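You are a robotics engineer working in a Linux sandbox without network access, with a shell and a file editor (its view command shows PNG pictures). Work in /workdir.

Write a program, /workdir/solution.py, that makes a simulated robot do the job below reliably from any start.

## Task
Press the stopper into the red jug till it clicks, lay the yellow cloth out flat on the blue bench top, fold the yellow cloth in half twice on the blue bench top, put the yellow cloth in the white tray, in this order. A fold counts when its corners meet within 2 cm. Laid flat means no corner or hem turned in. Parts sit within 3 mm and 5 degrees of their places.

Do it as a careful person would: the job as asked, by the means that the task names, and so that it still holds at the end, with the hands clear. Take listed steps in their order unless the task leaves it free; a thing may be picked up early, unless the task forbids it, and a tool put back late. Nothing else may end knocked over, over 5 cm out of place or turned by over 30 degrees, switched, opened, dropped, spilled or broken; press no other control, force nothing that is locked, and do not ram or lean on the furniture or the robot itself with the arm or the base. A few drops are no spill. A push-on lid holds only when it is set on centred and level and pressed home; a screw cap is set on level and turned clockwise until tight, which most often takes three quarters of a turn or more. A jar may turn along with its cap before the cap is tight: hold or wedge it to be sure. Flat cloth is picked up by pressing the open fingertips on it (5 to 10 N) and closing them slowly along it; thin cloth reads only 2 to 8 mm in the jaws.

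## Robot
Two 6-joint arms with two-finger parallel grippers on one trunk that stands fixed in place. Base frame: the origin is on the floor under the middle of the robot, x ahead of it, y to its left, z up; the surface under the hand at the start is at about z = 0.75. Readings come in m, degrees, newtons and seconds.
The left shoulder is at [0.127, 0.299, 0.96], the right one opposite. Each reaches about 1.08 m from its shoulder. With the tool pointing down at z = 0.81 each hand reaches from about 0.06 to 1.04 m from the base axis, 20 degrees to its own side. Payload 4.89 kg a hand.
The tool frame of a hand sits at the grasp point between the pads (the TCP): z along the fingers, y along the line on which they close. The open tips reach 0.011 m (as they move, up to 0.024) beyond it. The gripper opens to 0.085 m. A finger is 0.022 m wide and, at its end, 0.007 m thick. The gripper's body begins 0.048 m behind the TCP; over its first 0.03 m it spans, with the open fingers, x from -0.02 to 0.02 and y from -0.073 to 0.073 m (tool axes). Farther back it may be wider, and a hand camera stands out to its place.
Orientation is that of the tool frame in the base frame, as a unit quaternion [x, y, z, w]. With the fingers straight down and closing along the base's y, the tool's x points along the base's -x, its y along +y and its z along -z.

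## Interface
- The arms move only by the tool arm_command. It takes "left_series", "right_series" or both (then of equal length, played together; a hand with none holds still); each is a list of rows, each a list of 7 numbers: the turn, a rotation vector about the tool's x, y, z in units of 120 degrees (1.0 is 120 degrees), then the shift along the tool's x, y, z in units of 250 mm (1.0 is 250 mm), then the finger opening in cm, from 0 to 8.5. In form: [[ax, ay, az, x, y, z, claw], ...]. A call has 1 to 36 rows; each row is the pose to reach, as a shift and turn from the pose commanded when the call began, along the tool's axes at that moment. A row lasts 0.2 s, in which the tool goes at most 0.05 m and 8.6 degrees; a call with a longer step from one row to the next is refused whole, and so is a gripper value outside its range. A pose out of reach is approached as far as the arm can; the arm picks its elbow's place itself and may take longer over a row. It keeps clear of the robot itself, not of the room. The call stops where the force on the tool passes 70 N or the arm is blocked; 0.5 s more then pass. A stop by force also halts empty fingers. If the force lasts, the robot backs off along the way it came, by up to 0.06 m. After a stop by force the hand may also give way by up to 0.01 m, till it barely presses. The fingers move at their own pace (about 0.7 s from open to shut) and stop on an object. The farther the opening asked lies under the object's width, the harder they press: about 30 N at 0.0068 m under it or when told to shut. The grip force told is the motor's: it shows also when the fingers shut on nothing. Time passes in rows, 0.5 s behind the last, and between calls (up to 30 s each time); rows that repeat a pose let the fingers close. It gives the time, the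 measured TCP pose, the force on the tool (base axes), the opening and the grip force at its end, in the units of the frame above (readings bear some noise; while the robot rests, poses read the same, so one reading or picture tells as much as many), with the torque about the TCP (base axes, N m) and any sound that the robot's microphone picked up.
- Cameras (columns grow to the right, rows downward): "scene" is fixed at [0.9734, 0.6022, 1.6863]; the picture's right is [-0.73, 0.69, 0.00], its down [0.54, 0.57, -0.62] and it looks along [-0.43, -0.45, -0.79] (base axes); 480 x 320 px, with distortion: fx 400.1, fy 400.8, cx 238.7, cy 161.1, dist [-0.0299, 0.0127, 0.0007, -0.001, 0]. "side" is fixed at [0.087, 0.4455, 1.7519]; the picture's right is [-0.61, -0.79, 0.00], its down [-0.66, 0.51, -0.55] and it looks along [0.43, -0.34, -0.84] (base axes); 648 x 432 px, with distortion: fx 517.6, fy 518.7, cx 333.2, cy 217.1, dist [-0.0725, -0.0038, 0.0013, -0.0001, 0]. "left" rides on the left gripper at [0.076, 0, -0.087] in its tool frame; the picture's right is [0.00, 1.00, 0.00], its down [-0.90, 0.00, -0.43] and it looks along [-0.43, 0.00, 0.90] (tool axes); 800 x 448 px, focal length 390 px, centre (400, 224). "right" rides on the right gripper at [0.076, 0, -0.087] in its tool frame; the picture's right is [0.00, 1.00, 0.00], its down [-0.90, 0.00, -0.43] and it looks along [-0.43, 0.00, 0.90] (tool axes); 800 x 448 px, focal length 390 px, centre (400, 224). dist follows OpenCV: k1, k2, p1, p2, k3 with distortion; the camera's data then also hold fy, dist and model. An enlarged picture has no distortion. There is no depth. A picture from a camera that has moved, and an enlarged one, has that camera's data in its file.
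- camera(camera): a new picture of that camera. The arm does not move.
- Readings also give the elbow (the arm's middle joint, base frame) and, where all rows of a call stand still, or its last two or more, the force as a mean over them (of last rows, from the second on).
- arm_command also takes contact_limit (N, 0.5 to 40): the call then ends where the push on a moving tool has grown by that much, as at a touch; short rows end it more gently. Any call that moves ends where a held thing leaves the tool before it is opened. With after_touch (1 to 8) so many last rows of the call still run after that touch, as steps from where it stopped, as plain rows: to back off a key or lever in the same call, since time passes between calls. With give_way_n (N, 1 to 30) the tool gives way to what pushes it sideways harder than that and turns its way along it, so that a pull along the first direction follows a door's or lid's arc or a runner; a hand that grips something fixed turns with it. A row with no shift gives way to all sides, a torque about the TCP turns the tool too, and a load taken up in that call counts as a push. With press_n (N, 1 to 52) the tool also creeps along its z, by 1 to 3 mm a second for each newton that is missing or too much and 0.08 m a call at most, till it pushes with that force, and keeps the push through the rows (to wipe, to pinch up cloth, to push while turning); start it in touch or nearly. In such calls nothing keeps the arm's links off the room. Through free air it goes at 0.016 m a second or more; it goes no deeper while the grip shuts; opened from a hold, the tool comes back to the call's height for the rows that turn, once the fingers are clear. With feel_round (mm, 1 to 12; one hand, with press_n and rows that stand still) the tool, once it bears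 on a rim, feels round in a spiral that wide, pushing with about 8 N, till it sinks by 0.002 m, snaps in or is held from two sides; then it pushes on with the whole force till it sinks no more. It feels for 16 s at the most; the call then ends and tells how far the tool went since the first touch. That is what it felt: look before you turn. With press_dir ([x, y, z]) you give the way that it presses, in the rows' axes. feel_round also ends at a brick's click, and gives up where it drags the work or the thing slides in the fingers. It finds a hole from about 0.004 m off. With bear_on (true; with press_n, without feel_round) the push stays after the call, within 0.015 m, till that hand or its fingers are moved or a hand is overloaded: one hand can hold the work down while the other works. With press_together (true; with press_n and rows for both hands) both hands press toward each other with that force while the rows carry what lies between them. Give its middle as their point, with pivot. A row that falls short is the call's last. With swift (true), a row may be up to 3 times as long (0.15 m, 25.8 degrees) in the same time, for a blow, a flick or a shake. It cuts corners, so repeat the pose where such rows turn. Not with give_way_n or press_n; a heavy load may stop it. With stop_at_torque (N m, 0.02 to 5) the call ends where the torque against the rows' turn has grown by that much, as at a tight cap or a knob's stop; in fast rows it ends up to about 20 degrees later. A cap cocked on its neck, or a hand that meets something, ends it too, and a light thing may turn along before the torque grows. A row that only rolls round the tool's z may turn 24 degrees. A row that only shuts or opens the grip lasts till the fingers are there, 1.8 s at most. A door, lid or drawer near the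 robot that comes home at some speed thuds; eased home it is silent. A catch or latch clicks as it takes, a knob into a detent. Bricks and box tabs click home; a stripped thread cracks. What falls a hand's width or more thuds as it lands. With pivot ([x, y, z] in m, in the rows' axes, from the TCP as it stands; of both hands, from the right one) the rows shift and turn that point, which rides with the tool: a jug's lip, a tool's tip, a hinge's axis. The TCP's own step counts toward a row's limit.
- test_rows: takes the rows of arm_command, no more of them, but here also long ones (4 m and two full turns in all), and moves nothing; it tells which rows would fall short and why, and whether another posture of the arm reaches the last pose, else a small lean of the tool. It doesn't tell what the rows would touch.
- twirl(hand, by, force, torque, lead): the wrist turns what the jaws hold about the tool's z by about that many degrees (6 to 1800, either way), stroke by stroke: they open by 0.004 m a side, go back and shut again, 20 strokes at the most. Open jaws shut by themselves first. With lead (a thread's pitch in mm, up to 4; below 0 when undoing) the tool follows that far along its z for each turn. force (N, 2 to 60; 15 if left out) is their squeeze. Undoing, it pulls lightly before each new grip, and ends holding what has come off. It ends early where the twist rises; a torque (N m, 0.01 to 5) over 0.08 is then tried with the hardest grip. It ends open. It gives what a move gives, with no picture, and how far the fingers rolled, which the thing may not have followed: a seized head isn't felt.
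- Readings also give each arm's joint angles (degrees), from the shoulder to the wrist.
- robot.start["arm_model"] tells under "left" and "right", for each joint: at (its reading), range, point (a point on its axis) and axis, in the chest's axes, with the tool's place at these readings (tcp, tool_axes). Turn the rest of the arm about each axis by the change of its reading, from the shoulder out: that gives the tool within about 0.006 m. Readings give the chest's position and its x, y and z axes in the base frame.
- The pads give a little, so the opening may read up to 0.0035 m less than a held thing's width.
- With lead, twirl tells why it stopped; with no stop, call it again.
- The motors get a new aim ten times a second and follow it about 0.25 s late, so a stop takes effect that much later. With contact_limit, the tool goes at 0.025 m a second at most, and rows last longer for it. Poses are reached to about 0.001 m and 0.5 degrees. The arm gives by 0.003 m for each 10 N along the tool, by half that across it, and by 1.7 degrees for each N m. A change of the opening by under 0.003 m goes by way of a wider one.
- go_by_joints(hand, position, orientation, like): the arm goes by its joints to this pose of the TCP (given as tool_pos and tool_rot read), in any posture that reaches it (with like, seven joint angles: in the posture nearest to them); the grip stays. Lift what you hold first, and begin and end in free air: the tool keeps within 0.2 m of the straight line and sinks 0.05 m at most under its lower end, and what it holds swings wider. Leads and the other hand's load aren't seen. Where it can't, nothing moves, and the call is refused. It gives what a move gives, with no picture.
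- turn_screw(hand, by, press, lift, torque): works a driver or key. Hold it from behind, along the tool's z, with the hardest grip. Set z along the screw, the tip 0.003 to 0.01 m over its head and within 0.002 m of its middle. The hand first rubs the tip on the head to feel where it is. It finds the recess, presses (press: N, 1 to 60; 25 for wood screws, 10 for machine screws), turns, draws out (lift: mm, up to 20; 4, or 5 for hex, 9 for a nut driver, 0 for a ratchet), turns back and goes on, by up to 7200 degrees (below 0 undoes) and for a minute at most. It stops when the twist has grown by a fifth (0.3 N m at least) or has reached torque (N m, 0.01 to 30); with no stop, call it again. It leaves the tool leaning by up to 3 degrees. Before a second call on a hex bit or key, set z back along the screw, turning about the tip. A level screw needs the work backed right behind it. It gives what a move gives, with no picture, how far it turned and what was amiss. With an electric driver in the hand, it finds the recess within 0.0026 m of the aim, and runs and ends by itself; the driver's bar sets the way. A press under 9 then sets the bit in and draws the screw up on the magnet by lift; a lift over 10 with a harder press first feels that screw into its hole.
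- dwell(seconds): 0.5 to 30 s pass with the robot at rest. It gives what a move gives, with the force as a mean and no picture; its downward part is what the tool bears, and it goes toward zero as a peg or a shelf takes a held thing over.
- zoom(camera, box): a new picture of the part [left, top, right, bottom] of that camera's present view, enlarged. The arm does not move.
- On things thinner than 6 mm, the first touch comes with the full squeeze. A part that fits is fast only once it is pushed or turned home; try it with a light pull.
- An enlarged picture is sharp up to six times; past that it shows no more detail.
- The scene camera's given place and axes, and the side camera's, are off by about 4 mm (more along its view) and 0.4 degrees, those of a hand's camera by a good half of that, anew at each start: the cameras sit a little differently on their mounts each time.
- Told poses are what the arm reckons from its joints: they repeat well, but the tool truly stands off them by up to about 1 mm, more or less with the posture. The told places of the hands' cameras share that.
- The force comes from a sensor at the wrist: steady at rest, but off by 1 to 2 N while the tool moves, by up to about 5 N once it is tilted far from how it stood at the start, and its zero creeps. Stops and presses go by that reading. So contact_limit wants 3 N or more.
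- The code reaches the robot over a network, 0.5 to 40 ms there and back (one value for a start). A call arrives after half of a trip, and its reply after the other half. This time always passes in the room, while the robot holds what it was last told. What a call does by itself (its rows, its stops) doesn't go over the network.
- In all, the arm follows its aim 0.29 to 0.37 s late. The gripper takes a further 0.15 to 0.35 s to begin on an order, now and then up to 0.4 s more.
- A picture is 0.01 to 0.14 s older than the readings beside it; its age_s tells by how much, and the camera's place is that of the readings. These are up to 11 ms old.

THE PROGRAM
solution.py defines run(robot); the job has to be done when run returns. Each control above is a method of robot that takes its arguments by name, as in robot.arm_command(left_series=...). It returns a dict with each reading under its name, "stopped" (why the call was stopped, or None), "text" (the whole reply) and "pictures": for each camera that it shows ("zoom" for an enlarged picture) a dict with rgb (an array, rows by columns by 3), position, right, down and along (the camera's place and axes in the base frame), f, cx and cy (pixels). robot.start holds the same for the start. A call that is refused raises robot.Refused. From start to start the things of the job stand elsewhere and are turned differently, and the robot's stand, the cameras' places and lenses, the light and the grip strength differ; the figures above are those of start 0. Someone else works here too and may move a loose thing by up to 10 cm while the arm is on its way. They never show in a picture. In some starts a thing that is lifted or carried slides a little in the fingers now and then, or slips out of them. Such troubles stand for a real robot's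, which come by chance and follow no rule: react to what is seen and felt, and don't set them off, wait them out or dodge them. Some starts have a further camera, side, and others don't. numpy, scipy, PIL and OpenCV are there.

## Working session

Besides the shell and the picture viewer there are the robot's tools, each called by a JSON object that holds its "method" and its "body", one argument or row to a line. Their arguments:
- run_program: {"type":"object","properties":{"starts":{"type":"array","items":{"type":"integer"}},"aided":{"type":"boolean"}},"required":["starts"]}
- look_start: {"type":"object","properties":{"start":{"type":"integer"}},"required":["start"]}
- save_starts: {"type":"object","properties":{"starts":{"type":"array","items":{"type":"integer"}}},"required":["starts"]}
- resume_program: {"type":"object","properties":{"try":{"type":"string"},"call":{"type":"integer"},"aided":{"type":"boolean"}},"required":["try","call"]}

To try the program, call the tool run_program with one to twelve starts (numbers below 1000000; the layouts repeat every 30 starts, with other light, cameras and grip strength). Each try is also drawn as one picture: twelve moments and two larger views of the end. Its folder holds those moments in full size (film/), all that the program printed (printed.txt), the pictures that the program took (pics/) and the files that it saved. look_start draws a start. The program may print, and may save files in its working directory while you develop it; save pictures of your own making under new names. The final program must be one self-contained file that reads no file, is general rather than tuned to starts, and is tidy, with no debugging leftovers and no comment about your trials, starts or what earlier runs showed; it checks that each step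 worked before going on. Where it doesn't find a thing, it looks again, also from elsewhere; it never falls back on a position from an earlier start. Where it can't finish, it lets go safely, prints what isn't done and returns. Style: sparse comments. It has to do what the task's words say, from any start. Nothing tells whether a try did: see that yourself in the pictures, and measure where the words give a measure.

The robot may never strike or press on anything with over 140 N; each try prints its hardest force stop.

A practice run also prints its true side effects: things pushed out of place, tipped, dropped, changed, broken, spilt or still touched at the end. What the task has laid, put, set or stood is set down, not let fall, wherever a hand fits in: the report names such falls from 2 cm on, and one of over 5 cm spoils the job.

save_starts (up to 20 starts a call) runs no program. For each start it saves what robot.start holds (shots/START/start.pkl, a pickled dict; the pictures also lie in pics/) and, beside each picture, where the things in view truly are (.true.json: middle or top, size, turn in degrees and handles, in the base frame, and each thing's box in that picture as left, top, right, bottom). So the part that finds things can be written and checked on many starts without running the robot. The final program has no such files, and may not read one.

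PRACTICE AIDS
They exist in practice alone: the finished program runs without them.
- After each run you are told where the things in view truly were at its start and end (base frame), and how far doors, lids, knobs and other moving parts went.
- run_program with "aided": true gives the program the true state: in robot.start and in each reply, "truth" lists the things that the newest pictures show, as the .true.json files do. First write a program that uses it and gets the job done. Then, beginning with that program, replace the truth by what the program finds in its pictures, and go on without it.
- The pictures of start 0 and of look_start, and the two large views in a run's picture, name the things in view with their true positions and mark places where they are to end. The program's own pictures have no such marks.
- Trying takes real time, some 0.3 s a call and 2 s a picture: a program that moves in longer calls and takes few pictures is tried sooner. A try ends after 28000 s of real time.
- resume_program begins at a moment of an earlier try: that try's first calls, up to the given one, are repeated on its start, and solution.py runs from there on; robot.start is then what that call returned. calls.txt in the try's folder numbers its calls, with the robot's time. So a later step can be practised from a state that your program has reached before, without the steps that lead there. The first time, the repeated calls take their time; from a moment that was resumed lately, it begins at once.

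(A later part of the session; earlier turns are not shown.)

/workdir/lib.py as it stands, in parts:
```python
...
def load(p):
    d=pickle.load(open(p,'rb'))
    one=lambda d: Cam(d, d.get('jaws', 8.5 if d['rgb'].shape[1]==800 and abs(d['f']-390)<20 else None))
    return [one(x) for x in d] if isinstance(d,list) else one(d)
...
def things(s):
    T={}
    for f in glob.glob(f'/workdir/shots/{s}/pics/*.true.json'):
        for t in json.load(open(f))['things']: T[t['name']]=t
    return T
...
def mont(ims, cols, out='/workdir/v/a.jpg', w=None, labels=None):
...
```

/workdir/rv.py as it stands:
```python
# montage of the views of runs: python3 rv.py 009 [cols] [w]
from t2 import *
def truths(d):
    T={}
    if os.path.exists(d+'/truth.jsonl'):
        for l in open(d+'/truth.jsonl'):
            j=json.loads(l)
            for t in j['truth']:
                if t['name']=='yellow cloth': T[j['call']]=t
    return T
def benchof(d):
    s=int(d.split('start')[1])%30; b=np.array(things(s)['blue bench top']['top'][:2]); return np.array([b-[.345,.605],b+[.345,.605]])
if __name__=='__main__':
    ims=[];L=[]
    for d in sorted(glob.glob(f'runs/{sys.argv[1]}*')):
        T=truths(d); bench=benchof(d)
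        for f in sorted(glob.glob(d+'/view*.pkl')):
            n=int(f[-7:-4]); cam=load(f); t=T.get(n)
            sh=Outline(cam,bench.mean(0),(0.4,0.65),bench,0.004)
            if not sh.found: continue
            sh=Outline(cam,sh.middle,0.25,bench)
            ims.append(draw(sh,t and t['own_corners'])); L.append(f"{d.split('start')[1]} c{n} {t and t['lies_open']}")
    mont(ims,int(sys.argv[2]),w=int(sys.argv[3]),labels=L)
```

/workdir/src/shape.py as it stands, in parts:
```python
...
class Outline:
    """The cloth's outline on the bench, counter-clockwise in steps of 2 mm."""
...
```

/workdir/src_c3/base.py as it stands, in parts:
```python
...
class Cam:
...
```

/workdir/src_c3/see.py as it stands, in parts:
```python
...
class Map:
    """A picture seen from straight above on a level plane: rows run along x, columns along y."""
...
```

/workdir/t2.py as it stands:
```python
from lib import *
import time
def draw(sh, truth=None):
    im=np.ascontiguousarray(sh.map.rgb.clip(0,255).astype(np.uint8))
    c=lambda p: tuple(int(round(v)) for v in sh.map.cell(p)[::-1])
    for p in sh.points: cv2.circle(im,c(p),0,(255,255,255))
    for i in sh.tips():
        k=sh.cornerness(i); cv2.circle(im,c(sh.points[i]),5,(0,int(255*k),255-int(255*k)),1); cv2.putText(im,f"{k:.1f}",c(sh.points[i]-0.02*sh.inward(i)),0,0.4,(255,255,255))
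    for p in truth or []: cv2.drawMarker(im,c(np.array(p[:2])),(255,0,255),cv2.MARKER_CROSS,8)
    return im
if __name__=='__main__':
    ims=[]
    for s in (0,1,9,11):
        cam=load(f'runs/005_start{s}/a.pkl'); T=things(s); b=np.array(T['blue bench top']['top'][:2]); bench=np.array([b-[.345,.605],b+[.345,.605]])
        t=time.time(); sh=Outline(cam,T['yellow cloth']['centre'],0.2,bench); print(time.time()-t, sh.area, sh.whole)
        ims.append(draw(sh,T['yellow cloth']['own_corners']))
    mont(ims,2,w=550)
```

View /workdir/start0/pics/000_side.png

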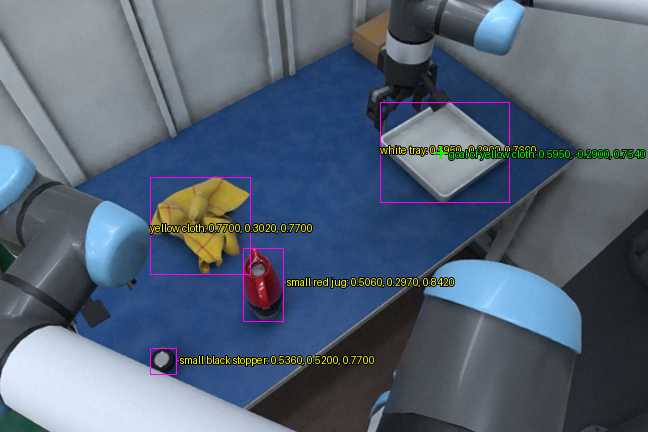

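```bash
cd /workdir && python3 - <<'E'
import json,glob
for s in range(30):
    T={}
    for f in glob.glob(f'shots/{s}/pics/*.true.json'):
        for t in json.load(open(f))['things']: T[t['name']]=t
    if s==0:
        for k,t in T.items(): print(k,{a:b for a,b in t.items() if a!='box'})
    b=T['blue bench top']['top']
    def rel(n):
        if n not in T: return None
        t=T[n]; p=t.get('middle') or t.get('top')
        return (round(p[0]-b[0],2),round(p[1]-b[1],2), round(t.get('turn',0)))
    print(s,[round(x,2) for x in b[:2]],[ (n[:7],rel(n)) for n in T if n!='blue bench top'])
E
cat fake.py t3.py lib.py; cat rv2.py z.py
```

```text
small red jug {'name': 'small red jug', 'centre': [0.506, 0.297, 0.842], 'size': [0.101, 0.072, 0.184], 'yaw': -24.0, 'tilt': 0, 'foot_top_z': [0.75, 0.934], 'handles': [[0.463, 0.316, 0.894]]}
small black stopper {'name': 'small black stopper', 'centre': [0.536, 0.52, 0.77], 'size': [0.048, 0.048, 0.041], 'yaw': 71.0, 'tilt': 0, 'foot_top_z': [0.75, 0.791]}
yellow cloth {'name': 'yellow cloth', 'centre': [0.77, 0.302, 0.77], 'corners': [[0.878, 0.22, 0.761], [0.836, 0.409, 0.753], [0.662, 0.349, 0.751], [0.785, 0.164, 0.751]], 'top_z': 0.81, 'own_corners': [[0.662, 0.349, 0.751], [0.74, 0.239, 0.751], [0.785, 0.164, 0.751], [0.836, 0.409, 0.753]], 'lies_open': 0.33}
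blue bench top {'name': 'blue bench top', 'top': [0.725, 0.03, 0.75], 'size': [1.21, 0.69], 'yaw': -90.0}
tray {'name': 'tray', 'top': [0.595, -0.29, 0.754], 'size': [0.224, 0.224], 'yaw': -90.0}
white tray {'name': 'white tray', 'centre': [0.595, -0.29, 0.766], 'size': [0.23, 0.23, 0.032], 'yaw': -90.0, 'tilt': 0, 'foot_top_z': [0.75, 0.782]}
# kinematic stand-in for the robot with a flat renderer: checks motion code offline
import lib
from lib import *
class Fake:
    class Refused(Exception): pass
    def __init__(s, n):
        s.start=start(n); s.st={k:v for k,v in s.start.items() if k not in('pictures','arm_model')}; s.arms={h:Arm(s.start,h) for h in HANDS}; s.q={h:s.arms[h].at.copy() for h in HANDS}
        s.T=things(n); s.st['stopped']=None; s.st['left_gripper_force']=s.st['right_gripper_force']=20; s.st['text']=''
        b=np.array(s.T['blue bench top']['top'][:2]); s.bench=np.array([b-[.345,.605],b+[.345,.605]]); s.tray=b+[-.13,-.32]
        s.cloth=np.array(s.T['yellow cloth']['corners'])[:,:2]
    def camera(s, camera):
        h=camera if camera in HANDS else 'left'
        R=Rotation.from_quat(s.st[h+'_tool_rot']); p=np.array(s.st[h+'_tool_pos'])
        pic=dict(position=p+R.apply([.076,0,-.087]),right=R.apply([0,1,0]),down=R.apply(unit([-.9,0,-.43])),along=R.apply(unit([-.43,0,.9])),f=390,cx=400,cy=224,rgb=np.full((448,800,3),60,np.uint8))
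        cam=Cam(pic); px=np.dstack(np.meshgrid(np.arange(800),np.arange(448))).astype(float)
        xy=cam.on_plane(px,0.75)[...,:2]; im=pic['rgb']
        im[inside(xy,s.bench)]=(35,65,130)
        im[inside(cam.on_plane(px,0.782)[...,:2],np.array([s.tray-.115,s.tray+.115]))]=200
        m=np.zeros((2000,2000),np.uint8); cv2.fillPoly(m,[np.int32((s.cloth+[0,1])[:,::-1]*1000)],1)
        c=np.clip(((xy+[0,1])*1000).astype(int),0,1999); im[m[c[...,0],c[...,1]]>0]=(170,140,15)
        return dict(s.st,pictures={camera:pic})
    def arm_command(s, **a):
        for h in HANDS:
            rows=a.get(h+'_series')
            if not rows: continue
            assert len(rows)<=36
            p0=np.array(s.st[h+'_tool_pos']); r0=Rotation.from_quat(s.st[h+'_tool_rot']); pp,rr=p0,r0
            if a.get('contact_limit'): rows=rows[:max(1,len(rows)//2)]
            for row in rows:
                p=p0+r0.apply(np.array(row[3:6])*0.25); r=r0*Rotation.from_rotvec(np.array(row[:3])*120,degrees=True)
                k=3 if a.get('swift') else 1
                assert norm(p-pp)<=0.05*k and np.degrees((rr.inv()*r).magnitude())<=8.6*k,(norm(p-pp),np.degrees((rr.inv()*r).magnitude()))
                pp,rr=p,r; q=s.arms[h].solve(p,r,s.q[h]); assert q is not None; s.q[h]=q
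            s.st[h+'_tool_pos']=p.tolist(); s.st[h+'_tool_rot']=r.as_quat().tolist(); s.st[h+'_finger_gap']=max(row[6]/100,0.002)
            j=np.zeros(7); j[s.arms[h].keep]=np.degrees(s.q[h]); s.st[h+'_joint angles']=j.tolist()
        s.st['time']+=0.2*len(a.get('left_series') or a.get('right_series'))+0.5
        return dict(s.st,pictures={})
def program():
    G={}
    for f in 'base see shape arm body jug cloth'.split(): exec(compile(open(f'/workdir/src/{f}.py').read(),f+'.py','exec'),G)
    G['save']=lambda *a:None; G['Body'].log=lambda *a:None; G['Body'].ncall=0
    return G
from fake import *
import traceback
G=program(); rng=np.random.default_rng(0)
LOG=[]
G['Body'].log=lambda s,*a: LOG.append(a) if a[0] in('fold','no fold') else None
for n in eval(sys.argv[1]):
    r=Fake(n); b=G['ClothWork'](r); k=n; LOG.clear(); b.shut=0.2; b.pull=n%2
    try:
        b.overview(); j=r.T['small red jug']; b.jug=np.array(j["centre"][:2]) + 0.0113 * heading(j["yaw"])
        b.travel({'left': (at(b.jug, JUG_TOP + 0.08), -90, 8.5), "right": b.aside("right")}); b.over_jug(b.jug,90)
        b.handle = j["yaw"] + 180
        b.park_jug()
        b.choose_site()
        out=[b.trail(b.view(r.cloth.mean(0)))]
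        sq=np.array([[-1,-1],[1,-1],[1,1],[-1,1]])*0.1675
        r.cloth=b.site+turned(sq*[0.8,1],rng.uniform(-90,90))
        out.append(b.spread(b.view(b.site),0.1))
        r.cloth=b.site+sq
        for k in range(2): sh=b.view(b.site); out+=[b.is_flat(sh),b.spread(sh,0.1)]; r.cloth=b.site+0.02*b.trailing+sq; out.append(b.smooth(b.view(b.site),-b.trailing,0.06))
        r.cloth=b.site+turned(sq,rng.uniform(-8,8))
        out.append(b.fold(b.view(b.site),False)); goal=LOG[-1][2]
        r.cloth=b.site+turned(sq*[1,0.48],goal)
        out.append(b.fold(b.view(b.site),True,(0.018,0.018)))
        r.cloth=b.site+sq*0.48
        out.append(b.stow(b.view(b.site),np.array([-1.,0]),0.035,6.0)); b.view(b.tray[0], "right", 0.2, 1.1)
        print(n,[int(o) for o in out],round(r.st['time']),[l[2] if l[0]=='fold' else str(l).replace('np.float64','')[:200] for l in LOG])
    except Exception as e: print(n,repr(e).replace('np.float64',''),[f.name+str(f.lineno) for f in traceback.extract_tb(e.__traceback__)][1:])
import pickle, cv2, numpy as np, glob, json, os, sys
exec(open('/workdir/src/base.py').read()); exec(open('/workdir/src/arm.py').read())
exec(open("/workdir/src/see.py").read()); exec(open("/workdir/src/shape.py").read())
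def load(p):
    d=pickle.load(open(p,'rb'))
    one=lambda d: Cam(d, d.get('jaws', 8.5 if d['rgb'].shape[1]==800 and abs(d['f']-390)<20 else None))
    return [one(x) for x in d] if isinstance(d,list) else one(d)
np.set_printoptions(precision=3,suppress=True,linewidth=200)
def start(s): return pickle.load(open(f'/workdir/shots/{s}/start.pkl','rb'))
def things(s):
    T={}
    for f in glob.glob(f'/workdir/shots/{s}/pics/*.true.json'):
        for t in json.load(open(f))['things']: T[t['name']]=t
    return T
def tri(cs,ps):
    A=np.zeros((3,3));b=np.zeros(3)
    for c,p in zip(cs,ps):
        r=c.rays(np.array(p,float)); M=np.eye(3)-np.outer(r,r); A+=M;b+=M@c.pos
    return np.linalg.solve(A,b)
def mont(ims, cols, out='/workdir/v/a.jpg', w=None, labels=None):
    ims=[i if i.ndim==3 else np.dstack([i]*3) for i in ims]
    if w: ims=[cv2.resize(i,(w,int(i.shape[0]*w/i.shape[1])),interpolation=cv2.INTER_AREA if i.shape[1]>w else cv2.INTER_CUBIC) for i in ims]
    H=max(i.shape[0] for i in ims); W=max(i.shape[1] for i in ims)
    rows=(len(ims)+cols-1)//cols
    M=np.zeros((rows*H,cols*W,3),np.uint8)
    for k,i in enumerate(ims):
        i=np.ascontiguousarray(i).copy()
        if labels: cv2.putText(i,str(labels[k]),(4,16),0,0.5,(255,255,255),1,cv2.LINE_AA)
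        M[k//cols*H:k//cols*H+i.shape[0],k%cols*W:k%cols*W+i.shape[1]]=i
    cv2.imwrite(out,M[:,:,::-1],[cv2.IMWRITE_JPEG_QUALITY,90])
from rv import *
import re
def events(d):
    ev={}; cur=[]
    for l in open(d+'/log.txt'):
        m=re.match(r'\[(\S+) \S+ c(\d+)\] (\S+) ?(.*)',l)
        if not m: continue
        if m[3]=='view': ev[int(m[2])]=cur; cur=[]
        else: cur.append((m[3],m[4].replace('np.float64','')))
    return ev
def tag(ev):
    t=''
    for k,r in ev:
        if k=='VAR': t+=r.replace('0.','.')+' '
        if k in('smooth','trail','fold','stow','stopped','untuck','comb'): t+=k[:4]+' '
        if k=='no': t+='NO '
    return t
if __name__=='__main__':
    ims=[];L=[];cols=int(sys.argv[2]); skip=int(sys.argv[4]) if len(sys.argv)>4 else 0
    for d in sorted(glob.glob(f'runs/{sys.argv[1]}*')):
        if len(sys.argv)>5 and d.split('start')[1] not in sys.argv[5].split(','): continue
        T=truths(d); bench=benchof(d); E=events(d); k=0
        for f in sorted(glob.glob(d+'/view*.pkl'))[skip:]:
            n=int(f[-7:-4]); cam=load(f); t=T.get(n)
            sh=Outline(cam,bench.mean(0),(0.4,0.65),bench,0.004)
            if not sh.found: continue
            m=Map(cam,sh.middle,0.23,0.001,0.752); im=np.ascontiguousarray(m.rgb.clip(0,255).astype(np.uint8))
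            for p in t['own_corners'] if t else []: cv2.circle(im,tuple(int(v) for v in m.cell(np.array(p))[::-1]),5,(255,0,255),-1)
            cv2.putText(im,tag(E.get(n,[])),(5,450),0,1.0,(255,255,255),2)
            ims.append(im); L.append(f"{d.split('start')[1]} c{n} {t and t['lies_open']}"); k+=1
        while k%cols: ims.append(np.zeros((10,10,3),np.uint8)); L.append(''); k+=1
    mont(ims,cols,w=int(sys.argv[3]),labels=L)
from lib import *
fs=sorted(glob.glob(f'runs/{sys.argv[1]}/zoom*.pkl')); mont([load(f).rgb for f in fs],int(sys.argv[2]),w=int(sys.argv[3]),labels=[os.path.basename(f)[4:-4] for f in fs])Traceback (most recent call last):
  File "<stdin>", line 13, in <module>
  File "<stdin>", line 12, in rel
TypeError: 'NoneType' object is not subscriptable
```

```bash
cd /workdir && python3 - <<'E'
import json,glob
for s in range(30):
    T={}
    for f in glob.glob(f'shots/{s}/pics/*.true.json'):
        for t in json.load(open(f))['things']: T[t['name']]=t
    b=T['blue bench top']['top']
    def rel(n):
        if n not in T: return None
        t=T[n]; p=t.get('centre') or t.get('top')
        return (round(p[0]-b[0],2),round(p[1]-b[1],2), round(t.get('yaw',0)))
    print(s,[round(x,2) for x in b[:2]],*[rel(n) for n in ('small red jug','small black stopper','yellow cloth','white tray')], [n for n in T if n not in ('small red jug','small black stopper','yellow cloth','white tray','tray','blue bench top')])
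E
grep -n "" runs/018_start0/log.txt | sed -n 1,60p | cut -c1-230
```

```text
0 [0.72, 0.03] (-0.22, 0.27, -24) (-0.19, 0.49, 71) (0.05, 0.27, 0) (-0.13, -0.32, -90) []
1 [0.68, 0.03] (-0.21, 0.25, -116) (-0.28, 0.37, -97) (0.02, 0.3, 0) (-0.13, -0.32, -90) []
2 [0.68, -0.07] (-0.19, 0.14, 80) (-0.15, 0.4, -147) (-0.04, 0.24, 0) (-0.13, -0.32, -90) []
3 [0.82, -0.07] (-0.15, 0.14, 89) (-0.12, 0.39, -100) (-0.02, 0.21, 0) (-0.13, -0.32, -90) []
4 [0.82, -0.07] (-0.11, 0.39, 161) (-0.24, 0.5, -160) (0.04, 0.3, 0) None []
5 [0.82, -0.07] (-0.15, 0.1, 25) (-0.05, 0.5, 173) (0.02, 0.26, 0) (-0.13, -0.32, -90) []
6 [0.88, -0.07] (-0.21, 0.26, -144) (-0.21, 0.39, 68) (0.0, 0.25, 0) None []
7 [0.72, -0.02] (-0.27, 0.19, -161) (0.01, 0.49, 144) (-0.06, 0.25, 0) (-0.13, -0.32, -90) []
8 [0.88, 0.03] (-0.09, 0.12, -175) (-0.09, 0.44, 87) (0.03, 0.24, 0) (-0.13, -0.32, -90) []
9 [0.68, -0.02] (-0.22, 0.17, -58) (-0.16, 0.3, 6) (0.04, 0.27, 0) (-0.13, -0.32, -90) []
10 [0.68, -0.12] (-0.29, 0.16, -145) (-0.17, 0.25, 48) (0.05, 0.3, 0) (-0.13, -0.32, -90) []
11 [0.72, -0.02] (-0.21, 0.22, -65) (-0.24, 0.39, -93) (0.02, 0.3, 0) (-0.13, -0.32, -90) []
12 [0.78, 0.03] (-0.24, 0.24, -52) (-0.29, 0.4, -88) (0.01, 0.24, 0) (-0.13, -0.32, -90) []
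13 [0.78, -0.02] (-0.2, 0.24, 7) (-0.26, 0.39, -74) (0.04, 0.26, 0) None []
14 [0.78, -0.07] (-0.25, 0.4, -60) (-0.3, 0.15, -5) (-0.06, 0.25, 0) (-0.13, -0.32, -90) []
15 [0.68, -0.07] (-0.18, 0.13, 174) (-0.24, 0.3, -104) (0.01, 0.27, 0) (-0.13, -0.32, -90) []
16 [0.72, -0.02] (-0.2, 0.3, 145) (-0.22, 0.43, 169) (-0.02, 0.29, 0) (-0.13, -0.32, -90) []
17 [0.82, -0.07] (-0.23, 0.13, -152) (-0.18, 0.43, 130) (0.0, 0.27, 0) (-0.13, -0.32, -90) []
18 [0.82, 0.03] (-0.18, 0.19, -153) (-0.12, 0.41, 81) (0.02, 0.31, 0) (-0.13, -0.32, -90) []
19 [0.68, -0.07] (-0.25, 0.09, -112) (-0.26, 0.31, -11) (-0.04, 0.25, 0) None []
20 [0.82, 0.03] (-0.2, 0.3, -104) (-0.26, 0.41, 169) (0.02, 0.33, 0) (-0.13, -0.32, -90) []
21 [0.78, -0.02] (-0.24, 0.22, 8) (-0.08, 0.41, 121) (0.04, 0.24, 0) (-0.13, -0.32, -90) []
22 [0.72, -0.02] (-0.29, 0.38, 59) (-0.19, 0.21, -97) (0.02, 0.23, 0) (-0.13, -0.32, -90) []
23 [0.82, -0.02] (-0.21, 0.28, 102) (-0.28, 0.44, -47) (-0.05, 0.28, 0) (-0.13, -0.32, -90) []
24 [0.88, -0.12] (-0.28, 0.43, -81) (-0.11, 0.36, 82) (0.05, 0.28, 0) None []
25 [0.68, -0.02] (-0.18, 0.17, 112) (-0.18, 0.48, -51) (0.01, 0.27, 0) (-0.13, -0.32, -90) []
26 [0.68, 0.03] (-0.18, 0.16, 99) (-0.17, 0.34, -180) (0.0, 0.25, 0) (-0.13, -0.32, -90) []
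27 [0.68, 0.03] (-0.23, 0.22, 153) (-0.06, 0.46, -18) (-0.02, 0.25, 0) (-0.13, -0.32, -90) []
28 [0.82, 0.03] (-0.18, 0.18, 5) (-0.15, 0.51, -73) (0.02, 0.24, 0) (-0.13, -0.32, -90) []
29 [0.72, 0.03] (-0.26, 0.34, -87) (-0.27, 0.47, -59) (-0.03, 0.21, 0) (-0.13, -0.32, -90) []
1:[0.0 0s c0] VAR 0.014 D
2:      c1 t2.8 {} l:10 p[0.6402 0.27   1.2001] a[ -0. -22.   0.] f[-0.7  0.5  0.8] g0.0852 0.0 r:10 p[ 0.6401 -0.14    1.1998] a[ -0. -22.  -0.] f[-0.7 -0.2 -0.2] g0.0852 0.1 
3:      c2 camera {'camera': 'left'}
4:      c3 camera {'camera': 'right'}
5:      c4 t4.3 {} l:3 p[0.6402 0.2698 1.2   ] a[ -0. -22.   0.] f[-0.8  0.7  0. ] g0.0852 0.0 r:3 p[ 0.6398 -0.1399  1.1998] a[  0. -22.   0.] f[-1.   0.1 -0.2] g0.0852 0.1 
6:      c5 camera {'camera': 'left'}
7:      c6 camera {'camera': 'right'}
8:      c7 t6.5 {} l:7 p[0.5187 0.3999 1.1996] a[  0. -22.  -0.] f[-0.6  0.1  0.8] g0.0852 0.1 r:7 p[ 0.5198 -0.14    1.2004] a[ -0. -22.  -0.] f[-0.1 -0.3 -0.1] g0.0852 0.2 
9:      c8 camera {'camera': 'left'}
10:      c9 camera {'camera': 'right'}
11:      c10 t8.9 {} l:7 p[0.7001 0.3742 1.2002] a[  0. -22.  -0.] f[-0.6  0.1  0.2] g0.0852 0.0 r:7 p[ 0.6603 -0.1796  1.2001] a[ -0. -22.  -0.] f[-0.5 -0.4 -0.7] g0.0852 0.1 
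12:      c11 camera {'camera': 'left'}
13:      c12 camera {'camera': 'right'}
14:      c13 t11.6 {} l:9 p[0.5196 0.1507 1.2007] a[ -0. -22.  -0.] f[-0.9  0.9  0.3] g0.0852 0.1 r:9 p[ 0.5198 -0.201   1.1994] a[  0. -22.   0.] f[-0.5  0.1 -0.5] g0.0852 0.0 
15:      c14 camera {'camera': 'left'}
16:      c15 camera {'camera': 'right'}
17:      c16 t15.4 {} l:15 p[0.5136 0.2953 1.0383] a[-85.  -1.  -0.] f[-0.6  0.9 -0.1] g0.0852 0.1 r:15 p[ 0.4645 -0.4643  1.0686] a[ 0. -1.  0.] f[-0.3 -0.4  0.1] g0.0852 0.2 ['the right forearm leant on something, up to 28 N', '
18:      c17 camera {'camera': 'left'}
19:      c18 t21.4 {} l:26 p[0.5199 0.284  1.0296] a[90. -0. -0.] f[-0.6  0.5  0.5] g0.0852 0.0 ['the right forearm leant on something, up to 11 N', 'stops so far: 1']
20:      c19 camera {'camera': 'left'}
21:      c20 t24.0 {} l:9 p[0.5343 0.5192 0.8707] a[90.  0.  0.] f[-0.4  0.5  0.4] g0.0752 0.1 ['the right forearm leant on something, up to 12 N', 'stops so far: 1']
22:      c21 camera {'camera': 'left'}
23:      c22 t25.5 {} l:4 p[0.538  0.5191 0.792 ] a[90.  0.  0.] f[-0.6  0.7  0.1] g0.0752 0.0 ['the right forearm leant on something, up to 8 N', 'stops so far: 1']
24:      c23 t26.9 {} l:1 p[0.538  0.5192 0.7919] a[90.  0.  0.] f[-0.3  0.3  0.3] g0.0476 23.7 ['the right forearm leant on something, up to 4 N', 'stops so far: 1']
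25:      c24 t28.8 {} l:6 p[0.5374 0.5184 1.0349] a[90.  0.  0.] f[-0.4  0.7 -1.1] g0.0476 24.0 ['the right forearm leant on something, up to 8 N', 'stops so far: 1']
26:      c25 t30.9 {} l:7 p[0.5158 0.2924 1.0346] a[90.  0.  0.] f[-0.5  0.5  0. ] g0.0476 23.7 ['the right forearm leant on something, up to 5 N', 'stops so far: 1']
27:      c26 camera {'camera': 'left'}
28:[30.9 29s c26] mouth [0.0005 0.    ]
29:      c27 t32.2 {} l:3 p[0.5163 0.2931 0.9691] a[90.  0.  0.] f[-0.1  0.5  0.2] g0.0476 24.0 ['the right forearm leant on something, up to 6 N', 'stops so far: 1']
30:      c28 t34.2 {'contact_limit': 4} l:9 p[0.5165 0.2924 0.9557] a[90.  0.  0.] f[-0.7 -0.3  0.3] g0.0476 24.1 ['the right forearm leant on something, up to 7 N', 'stops so far: 1', "stopped in row 7 (left hand): the force on t
31:[34.2 31s c28] touch 0.0007999999999999119
32:      c29 t35.5 {} l:1 p[0.5157 0.293  0.9557] a[90.  0.  0.] f[-0.6  0.8 -0.3] g0.0652 0.1 ['the right forearm leant on something, up to 6 N', 'stops so far: 1']
33:      c30 t37.9 {} l:2 p[0.5159 0.2924 0.9904] a[90.  0. -0.] f[-0.4  0.6  0. ] g0.0 23.2 ['the right forearm leant on something, up to 7 N', 'stops so far: 1']
34:      c31 t39.8 {'contact_limit': 4} l:8 p[0.5166 0.2925 0.9751] a[90.  0. -0.] f[-0.8  0.2  1.8] g0.0 23.0 ['the right forearm leant on something, up to 6 N', 'heard: snap', 'stops so far: 1', "stopped in row 7 (left hand): th
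35:      c32 t41.5 {'press_n': 25} l:5 p[0.5173 0.2923 0.9751] a[90.  1.  0.] f[-4.2  0.8 25. ] g0.0 19.9 ['the right forearm leant on something, up to 8 N', 'stops so far: 1']
36:[41.5 36s c32] top 0.9751 True
37:      c33 t43.2 {} l:2 p[0.5156 0.2928 1.0202] a[90.  0.  0.] f[-0.1  0.1 -0.8] g0.0852 0.1 ['the right forearm leant on something, up to 8 N', 'stops so far: 1']
38:      c34 t47.3 {} l:17 p[0.5169 0.2923 1.03  ] a[-22.  -0.  -0.] f[-0.7  0.4 -1. ] g0.0852 0.0 ['the right forearm leant on something, up to 6 N', 'stops so far: 1']
39:      c35 camera {'camera': 'left'}
40:      c36 t49.1 {} l:6 p[0.5159 0.2923 0.9252] a[-22.  -0.  -0.] f[-0.7  0.5  0.1] g0.0852 0.1 ['the right forearm leant on something, up to 6 N', 'stops so far: 1']
41:      c37 t51.3 {} l:1 p[0.516  0.2926 0.9253] a[-22.  -0.  -0.] f[-0.3  0.7  0.8] g0.0572 29.6 ['the right forearm leant on something, up to 5 N', 'stops so far: 1']
42:      c38 t53.5 {} l:15 p[0.4061 0.3377 0.933 ] a[-22.   0.  -0.] f[-0.7  0.1 -0.2] g0.0296 0.1 ['the right forearm leant on something, up to 9 N', 'stops so far: 1', 'stopped in row 9 (left hand): the held thing left the tool;
43:      c39 t61.4 {'contact_limit': 4} l:36 p[0.3986 0.4437 0.9272] a[-22.   0.  -0.] f[-0.5  0.6 -0.3] g0.0296 0.0 ['the right forearm leant on something, up to 5 N', 'stops so far: 1']
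44:      c40 t69.3 {'contact_limit': 4} l:36 p[0.3912 0.553  0.9222] a[-22.   0.  -0.] f[-1.   0.  -0.3] g0.0296 0.1 ['the right forearm leant on something, up to 5 N', 'stops so far: 1']
45:      c41 t71.1 {'contact_limit': 4} l:6 p[0.3898 0.5693 0.9207] a[-22.   0.  -0.] f[-0.8  0.9 -0.7] g0.0296 0.0 ['the right forearm leant on something, up to 5 N', 'stops so far: 1']
46:[71.1 54s c41] jug down -0.0043000000000000815
47:      c42 t73.4 {} l:4 p[0.3899 0.5699 1.0297] a[-22.   0.  -0.] f[-1.2  0.3 -0.2] g0.0852 0.1 ['the right forearm leant on something, up to 6 N', 'stops so far: 1']
48:[73.4 55s c42] [[ 0.325 -0.725]
49: [ 1.06   0.64 ]] (array([ 0.598, -0.288]), array([0.119, 0.123]), 0.0, np.False_) [0.6675 0.085 ]
50:      c43 t76.7 {} l:13 p[0.5724 0.3655 1.1511] a[-7.  0.  1.] f[-0.3  0.2 -0.3] g0.0852 0.2 r:13 p[ 0.461  -0.4598  1.0643] a[ 0. -0. -0.] f[ 0.1 -0.7  0. ] g0.0852 0.0 ['the right forearm leant on something, up to 82 N', 'har
51:      c44 camera {'camera': 'left'}
52:      c45 t78.5 {} l:5 p[0.6736 0.283  1.2273] a[-0. 16.  0.] f[-1.7  0.6 -0.9] g0.0852 0.0 ['hardest press of base, trunk or arm so far: 81 N', 'stops so far: 2']
53:      c46 camera {'camera': 'left'}
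54:[78.5 60s c46] view 0.31161505903319214 (True, array([0.8006, 0.2876]))
55:[78.5 60s c46] trail from [0.8165 0.2219] 0.9926180584747043
56:      c47 t81.8 {} l:12 p[0.817  0.2221 0.8454] a[-26.   0.  -0.] f[-0.8  0.8  0.3] g0.0404 0.1 ['hardest press of base, trunk or arm so far: 81 N', 'stops so far: 2']
57:      c48 camera {'camera': 'left'}
58:      c49 t83.3 {} l:4 p[0.8171 0.2221 0.781 ] a[-26.   0.  -0.] f[-0.4  0.2  0. ] g0.0404 0.1 ['hardest press of base, trunk or arm so far: 81 N', 'stops so far: 2']
59:      c50 t91.0 {'press_n': 9} l:6 p[0.8175 0.2219 0.7753] a[-26.   0.  -0.] f[-0.9 -0.9  7.8] g0.0 0.3 ['hardest press of base, trunk or arm so far: 81 N', 'stops so far: 2']
60:[91.0 77s c50] pinched [(0.0, 0.3)]
```

```bash
cd /workdir && ls runs/018_start0/pics | head -20; cat rv.py; python3 - <<'E'
from lib import *
fs=sorted(glob.glob('runs/018_start0/pics/*.png'))[:12]
mont([cv2.imread(f)[:,:,::-1] for f in fs],3,w=520,labels=[os.path.basename(f) for f in fs])
E
```

```text
000_left.json
000_left.png
000_right.json
000_right.png
000_scene.json
000_scene.png
000_side.json
000_side.png
002_left.json
002_left.png
003_right.json
003_right.png
005_left.json
005_left.png
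006_right.json
006_right.png
009_left.json
009_left.png
010_right.json
010_right.png
# montage of the views of runs: python3 rv.py 009 [cols] [w]
from t2 import *
def truths(d):
    T={}
    if os.path.exists(d+'/truth.jsonl'):
        for l in open(d+'/truth.jsonl'):
            j=json.loads(l)
            for t in j['truth']:
                if t['name']=='yellow cloth': T[j['call']]=t
    return T
def benchof(d):
    s=int(d.split('start')[1])%30; b=np.array(things(s)['blue bench top']['top'][:2]); return np.array([b-[.345,.605],b+[.345,.605]])
if __name__=='__main__':
    ims=[];L=[]
    for d in sorted(glob.glob(f'runs/{sys.argv[1]}*')):
        T=truths(d); bench=benchof(d)
        for f in sorted(glob.glob(d+'/view*.pkl')):
            n=int(f[-7:-4]); cam=load(f); t=T.get(n)
            sh=Outline(cam,bench.mean(0),(0.4,0.65),bench,0.004)
            if not sh.found: continue
            sh=Outline(cam,sh.middle,0.25,bench)
            ims.append(draw(sh,t and t['own_corners'])); L.append(f"{d.split('start')[1]} c{n} {t and t['lies_open']}")
    mont(ims,int(sys.argv[2]),w=int(sys.argv[3]),labels=L)
```

View /workdir/v/a.jpg

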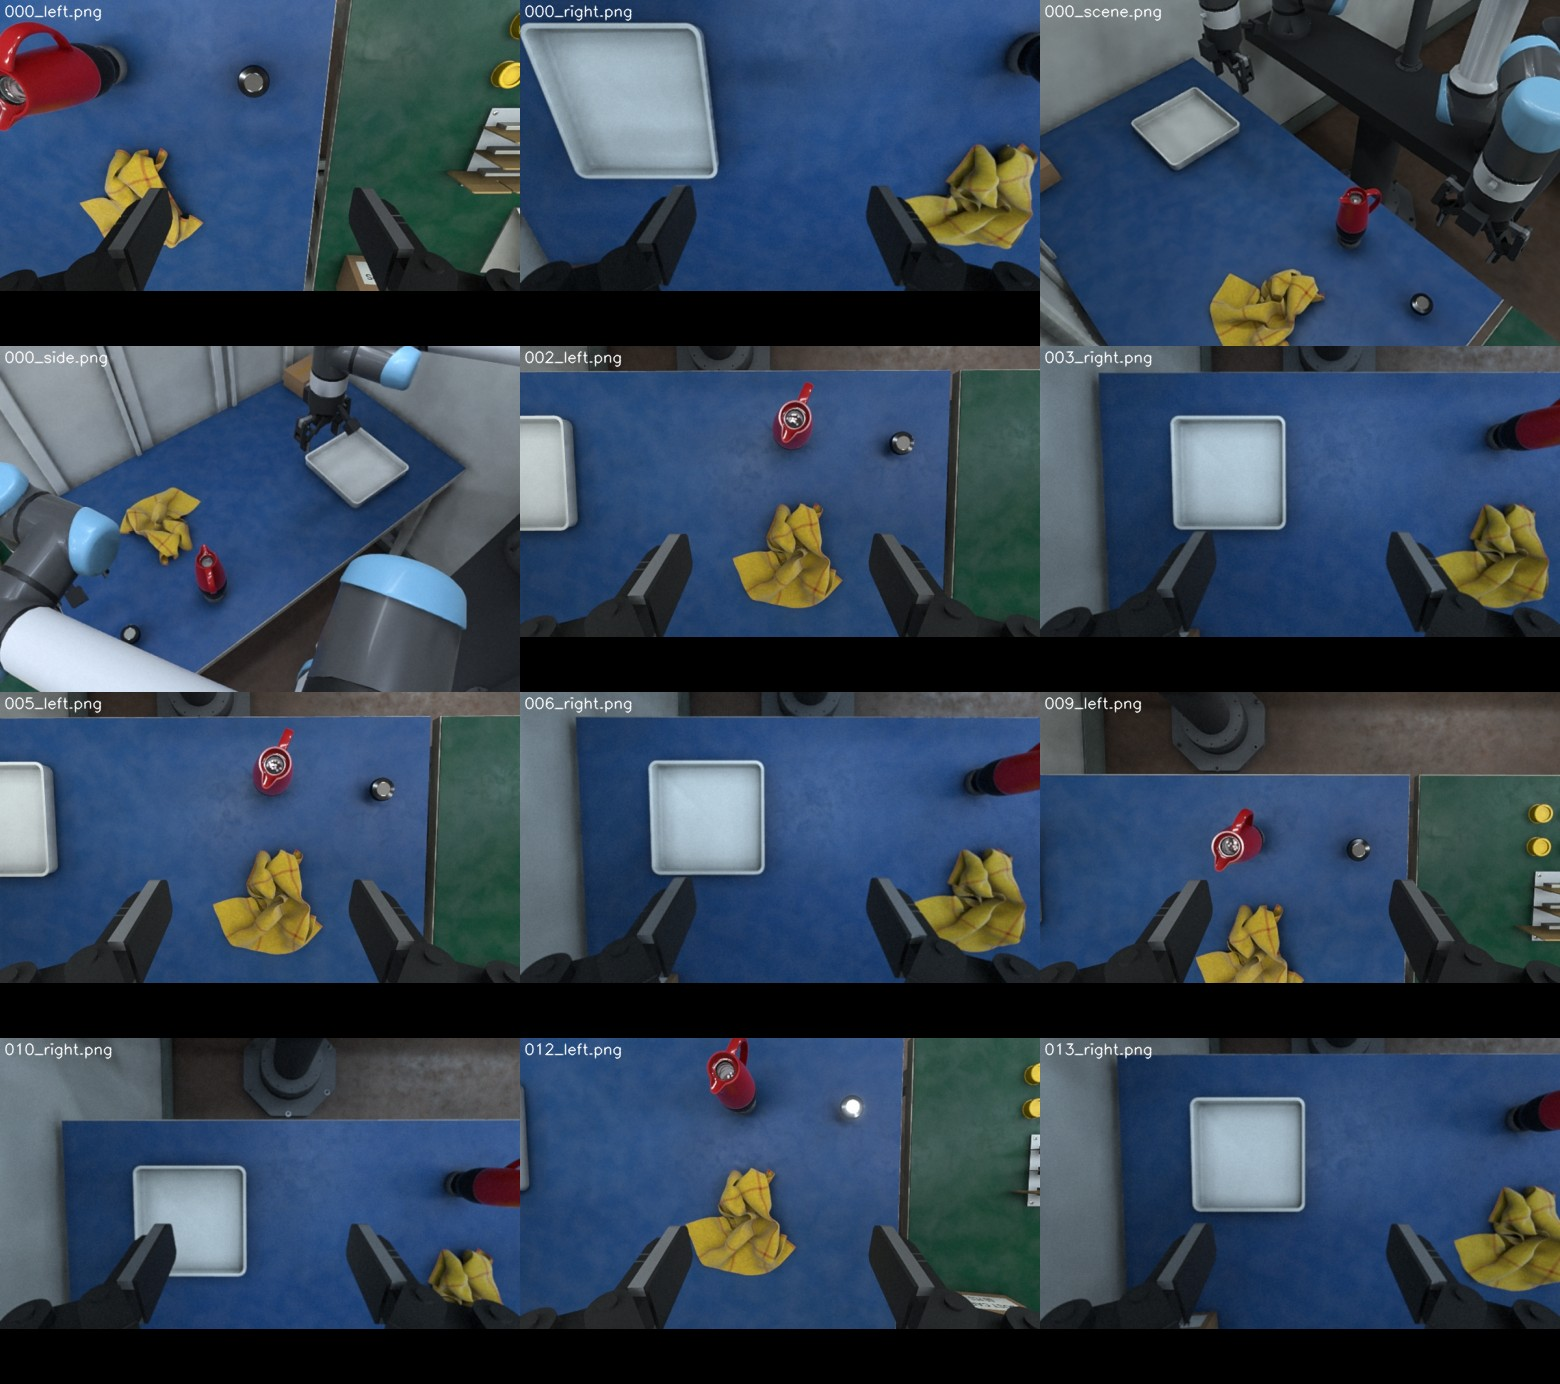

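```bash
cd /workdir && python3 - <<'E'
from lib import *
rows=[]
for d in sorted(glob.glob('runs/01[0-8]_start*')):
    s=int(d.split('start')[1]); T=things(s%30); b=np.array(T['blue bench top']['top'][:2])
    for f in sorted(glob.glob(d+'/pics/00[2-3]_*.png')):
        j=json.load(open(f[:-3]+'json')); 
        try: cam=Cam(dict(j,rgb=cv2.imread(f)[:,:,::-1]),8.5)
        except Exception as e: print(j); raise
        def col(c,h,z=0.75):
            m=Map(cam,c,h,0.004,z); return np.median(m.rgb[m.seen],0) if m.seen.mean()>0.5 else np.full(3,np.nan)
        B=col(b+[-0.13,-0.05],0.06); W=col(b+[-0.13,-0.32],0.06)
        if np.isfinite(W).all() and np.isfinite(B).all(): rows.append(np.r_[s,B,W])
rows=np.array(rows); _,i=np.unique(rows[:,0],return_index=True); rows=rows[i]
B=rows[:,1:4];W=rows[:,4:]
print(len(rows))
for name,v in (('B r/b,g/b',B[:,:2]/B[:,2:]),('W',W[:,:2]/W[:,2:]),('B/W',(B/W)),('B/W chroma',(B/W)[:,:2]/(B/W)[:,2:])):
    print(name,np.percentile(v,[0,10,50,90,100],axis=0).T)
print(np.percentile(B[:,2],[0,10,50,90,100]),np.percentile(W[:,2],[0,10,50,90,100]))
E
```

```text
25
B r/b,g/b [[0.377 0.396 0.471 0.558 0.584]
 [0.606 0.637 0.677 0.721 0.735]]
W [[0.862 0.925 1.009 1.04  1.161]
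 [0.914 0.96  1.011 1.031 1.058]]
B/W [[0.239 0.249 0.329 0.363 0.379]
 [0.386 0.397 0.459 0.488 0.501]
 [0.611 0.617 0.662 0.702 0.744]]
B/W chroma [[0.391 0.404 0.484 0.532 0.546]
 [0.633 0.64  0.683 0.703 0.709]]
[ 93.949 107.756 127.9   150.923 158.68 ] [142.727 159.757 190.78  225.402 251.737]
```

```bash
cd /workdir && python3 rv2.py 018 10 190 1 0,2,4,6,9,11,13 2>&1 | tail -3; ls runs | grep -E "^01[5-8]" | tr '\n' ' '
```

```text
015_start18 015_start23 015_start24 015_start25 015_start26 015_start27 015_start28 015_start3 015_start5 015_start6 015_start8 015_start9 016_start26 017_start26 018_start0 018_start1 018_start10 018_start11 018_start2 018_start3 018_start4 018_start5 018_start6 018_start7 018_start8 018_start9 
```

View /workdir/v/a.jpg

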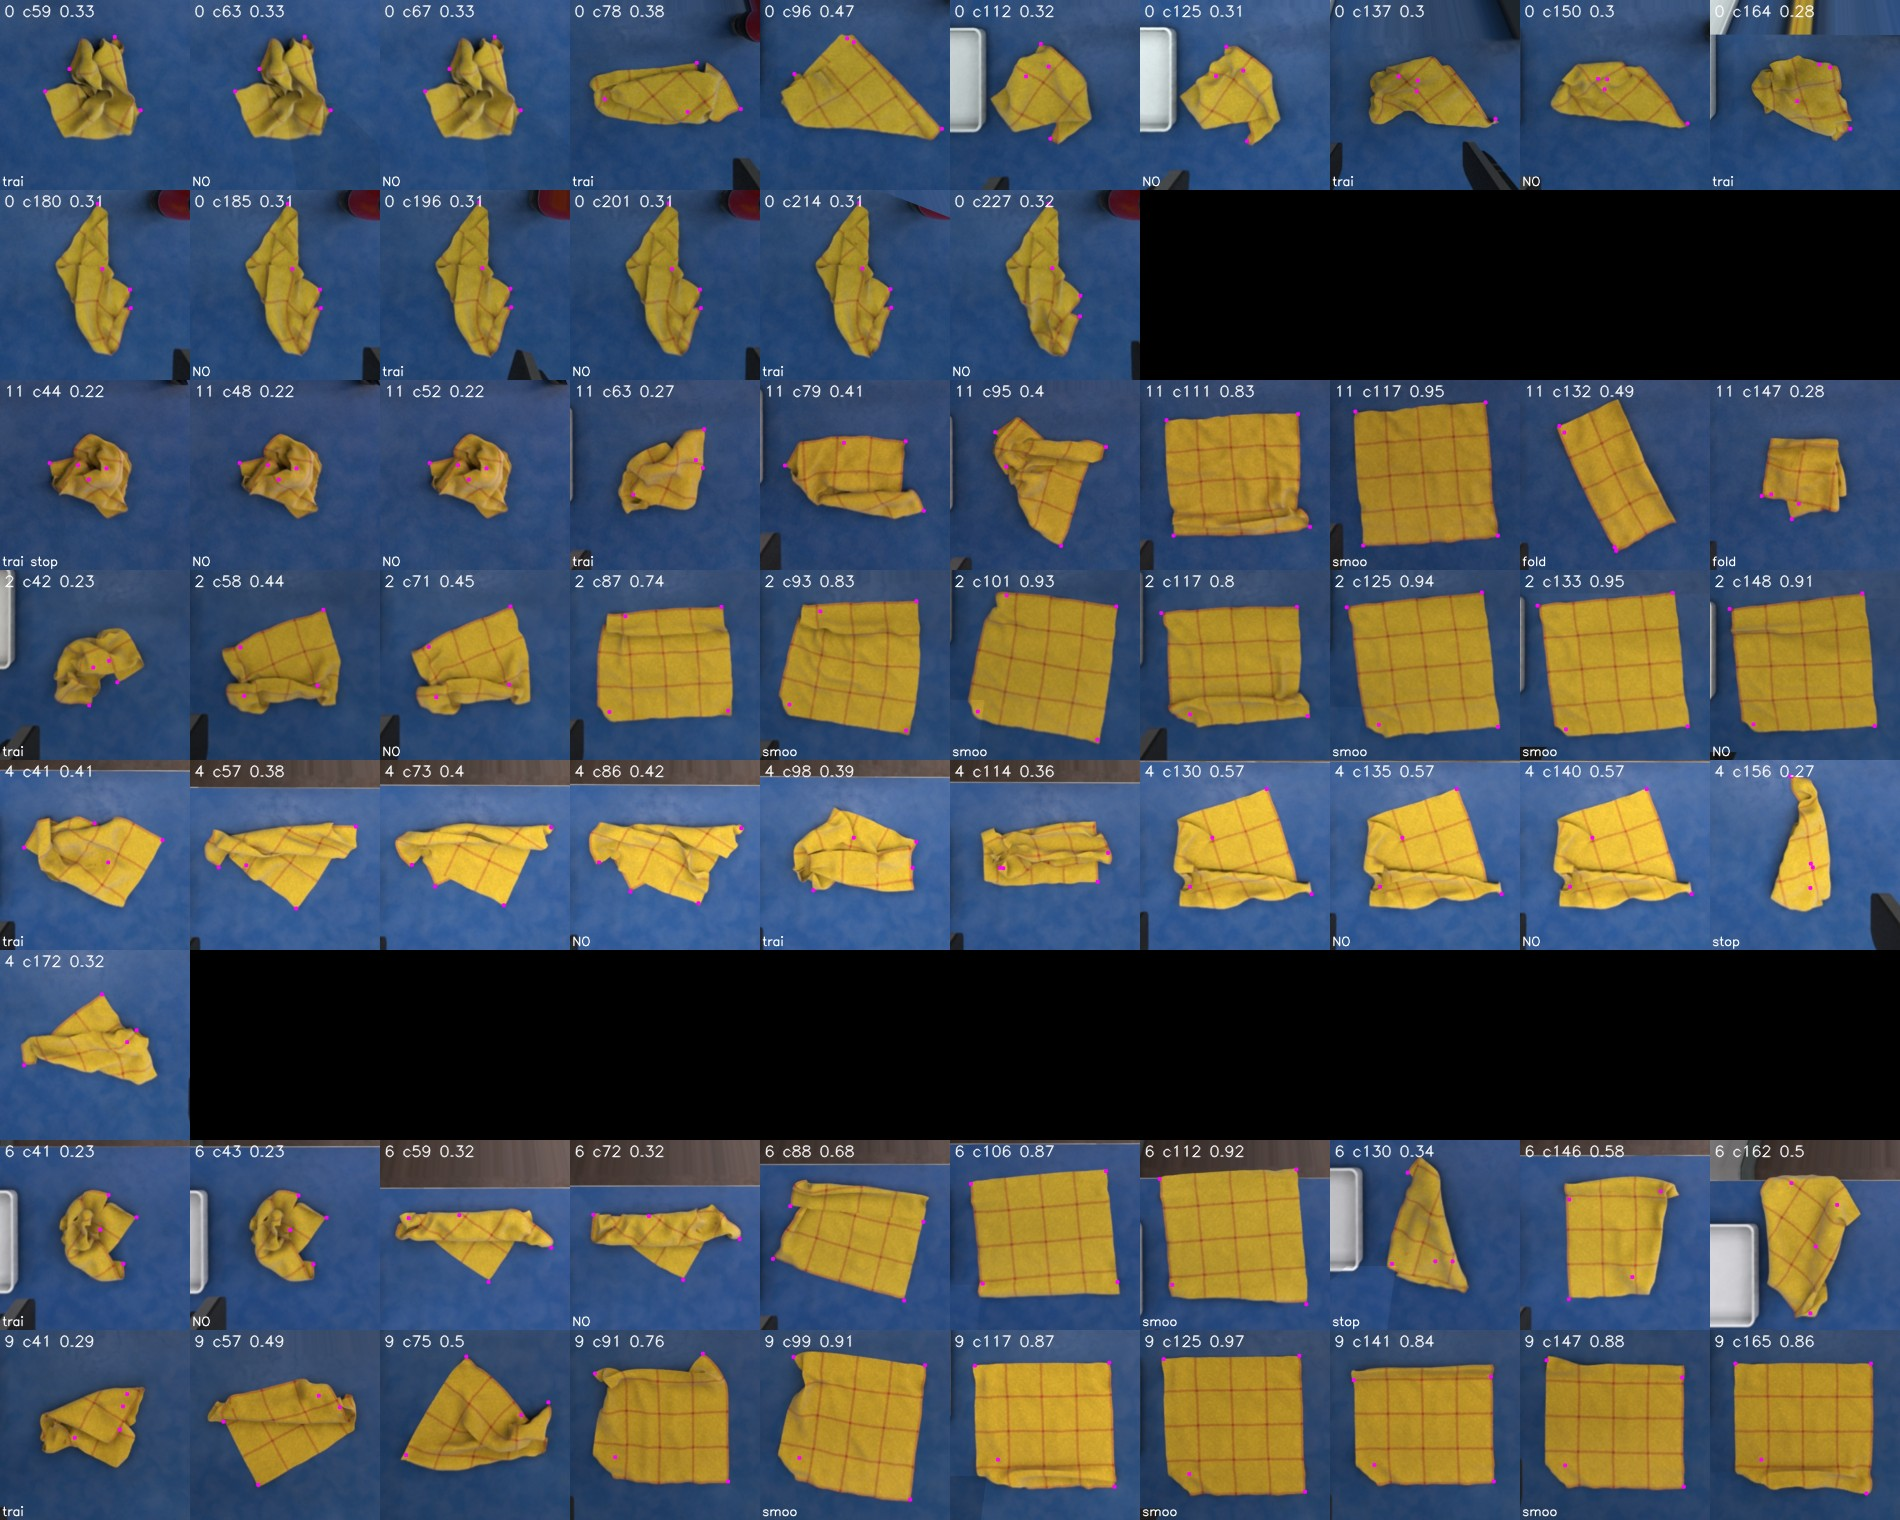

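```bash
cd /workdir && cat > t11.py <<'E'
from rv import *
ims=[];L=[]
for d,n in (('018_start0',96),('018_start4',130),('018_start9',75),('018_start6',88),('018_start2',87),('018_start11',79)):
    d='runs/'+d; cam=load(f'{d}/view{n:03d}.pkl'); bench=benchof(d); sh=Outline(cam,bench.mean(0),(0.4,0.65),bench,0.004)
    m=Map(cam,sh.middle,0.22,0.0007,0.752); ims.append(m.rgb.clip(0,255).astype(np.uint8)); L.append(f'{d} {n}')
mont(ims,3,labels=L)
E
python3 t11.py
```

```text
(no output)
```

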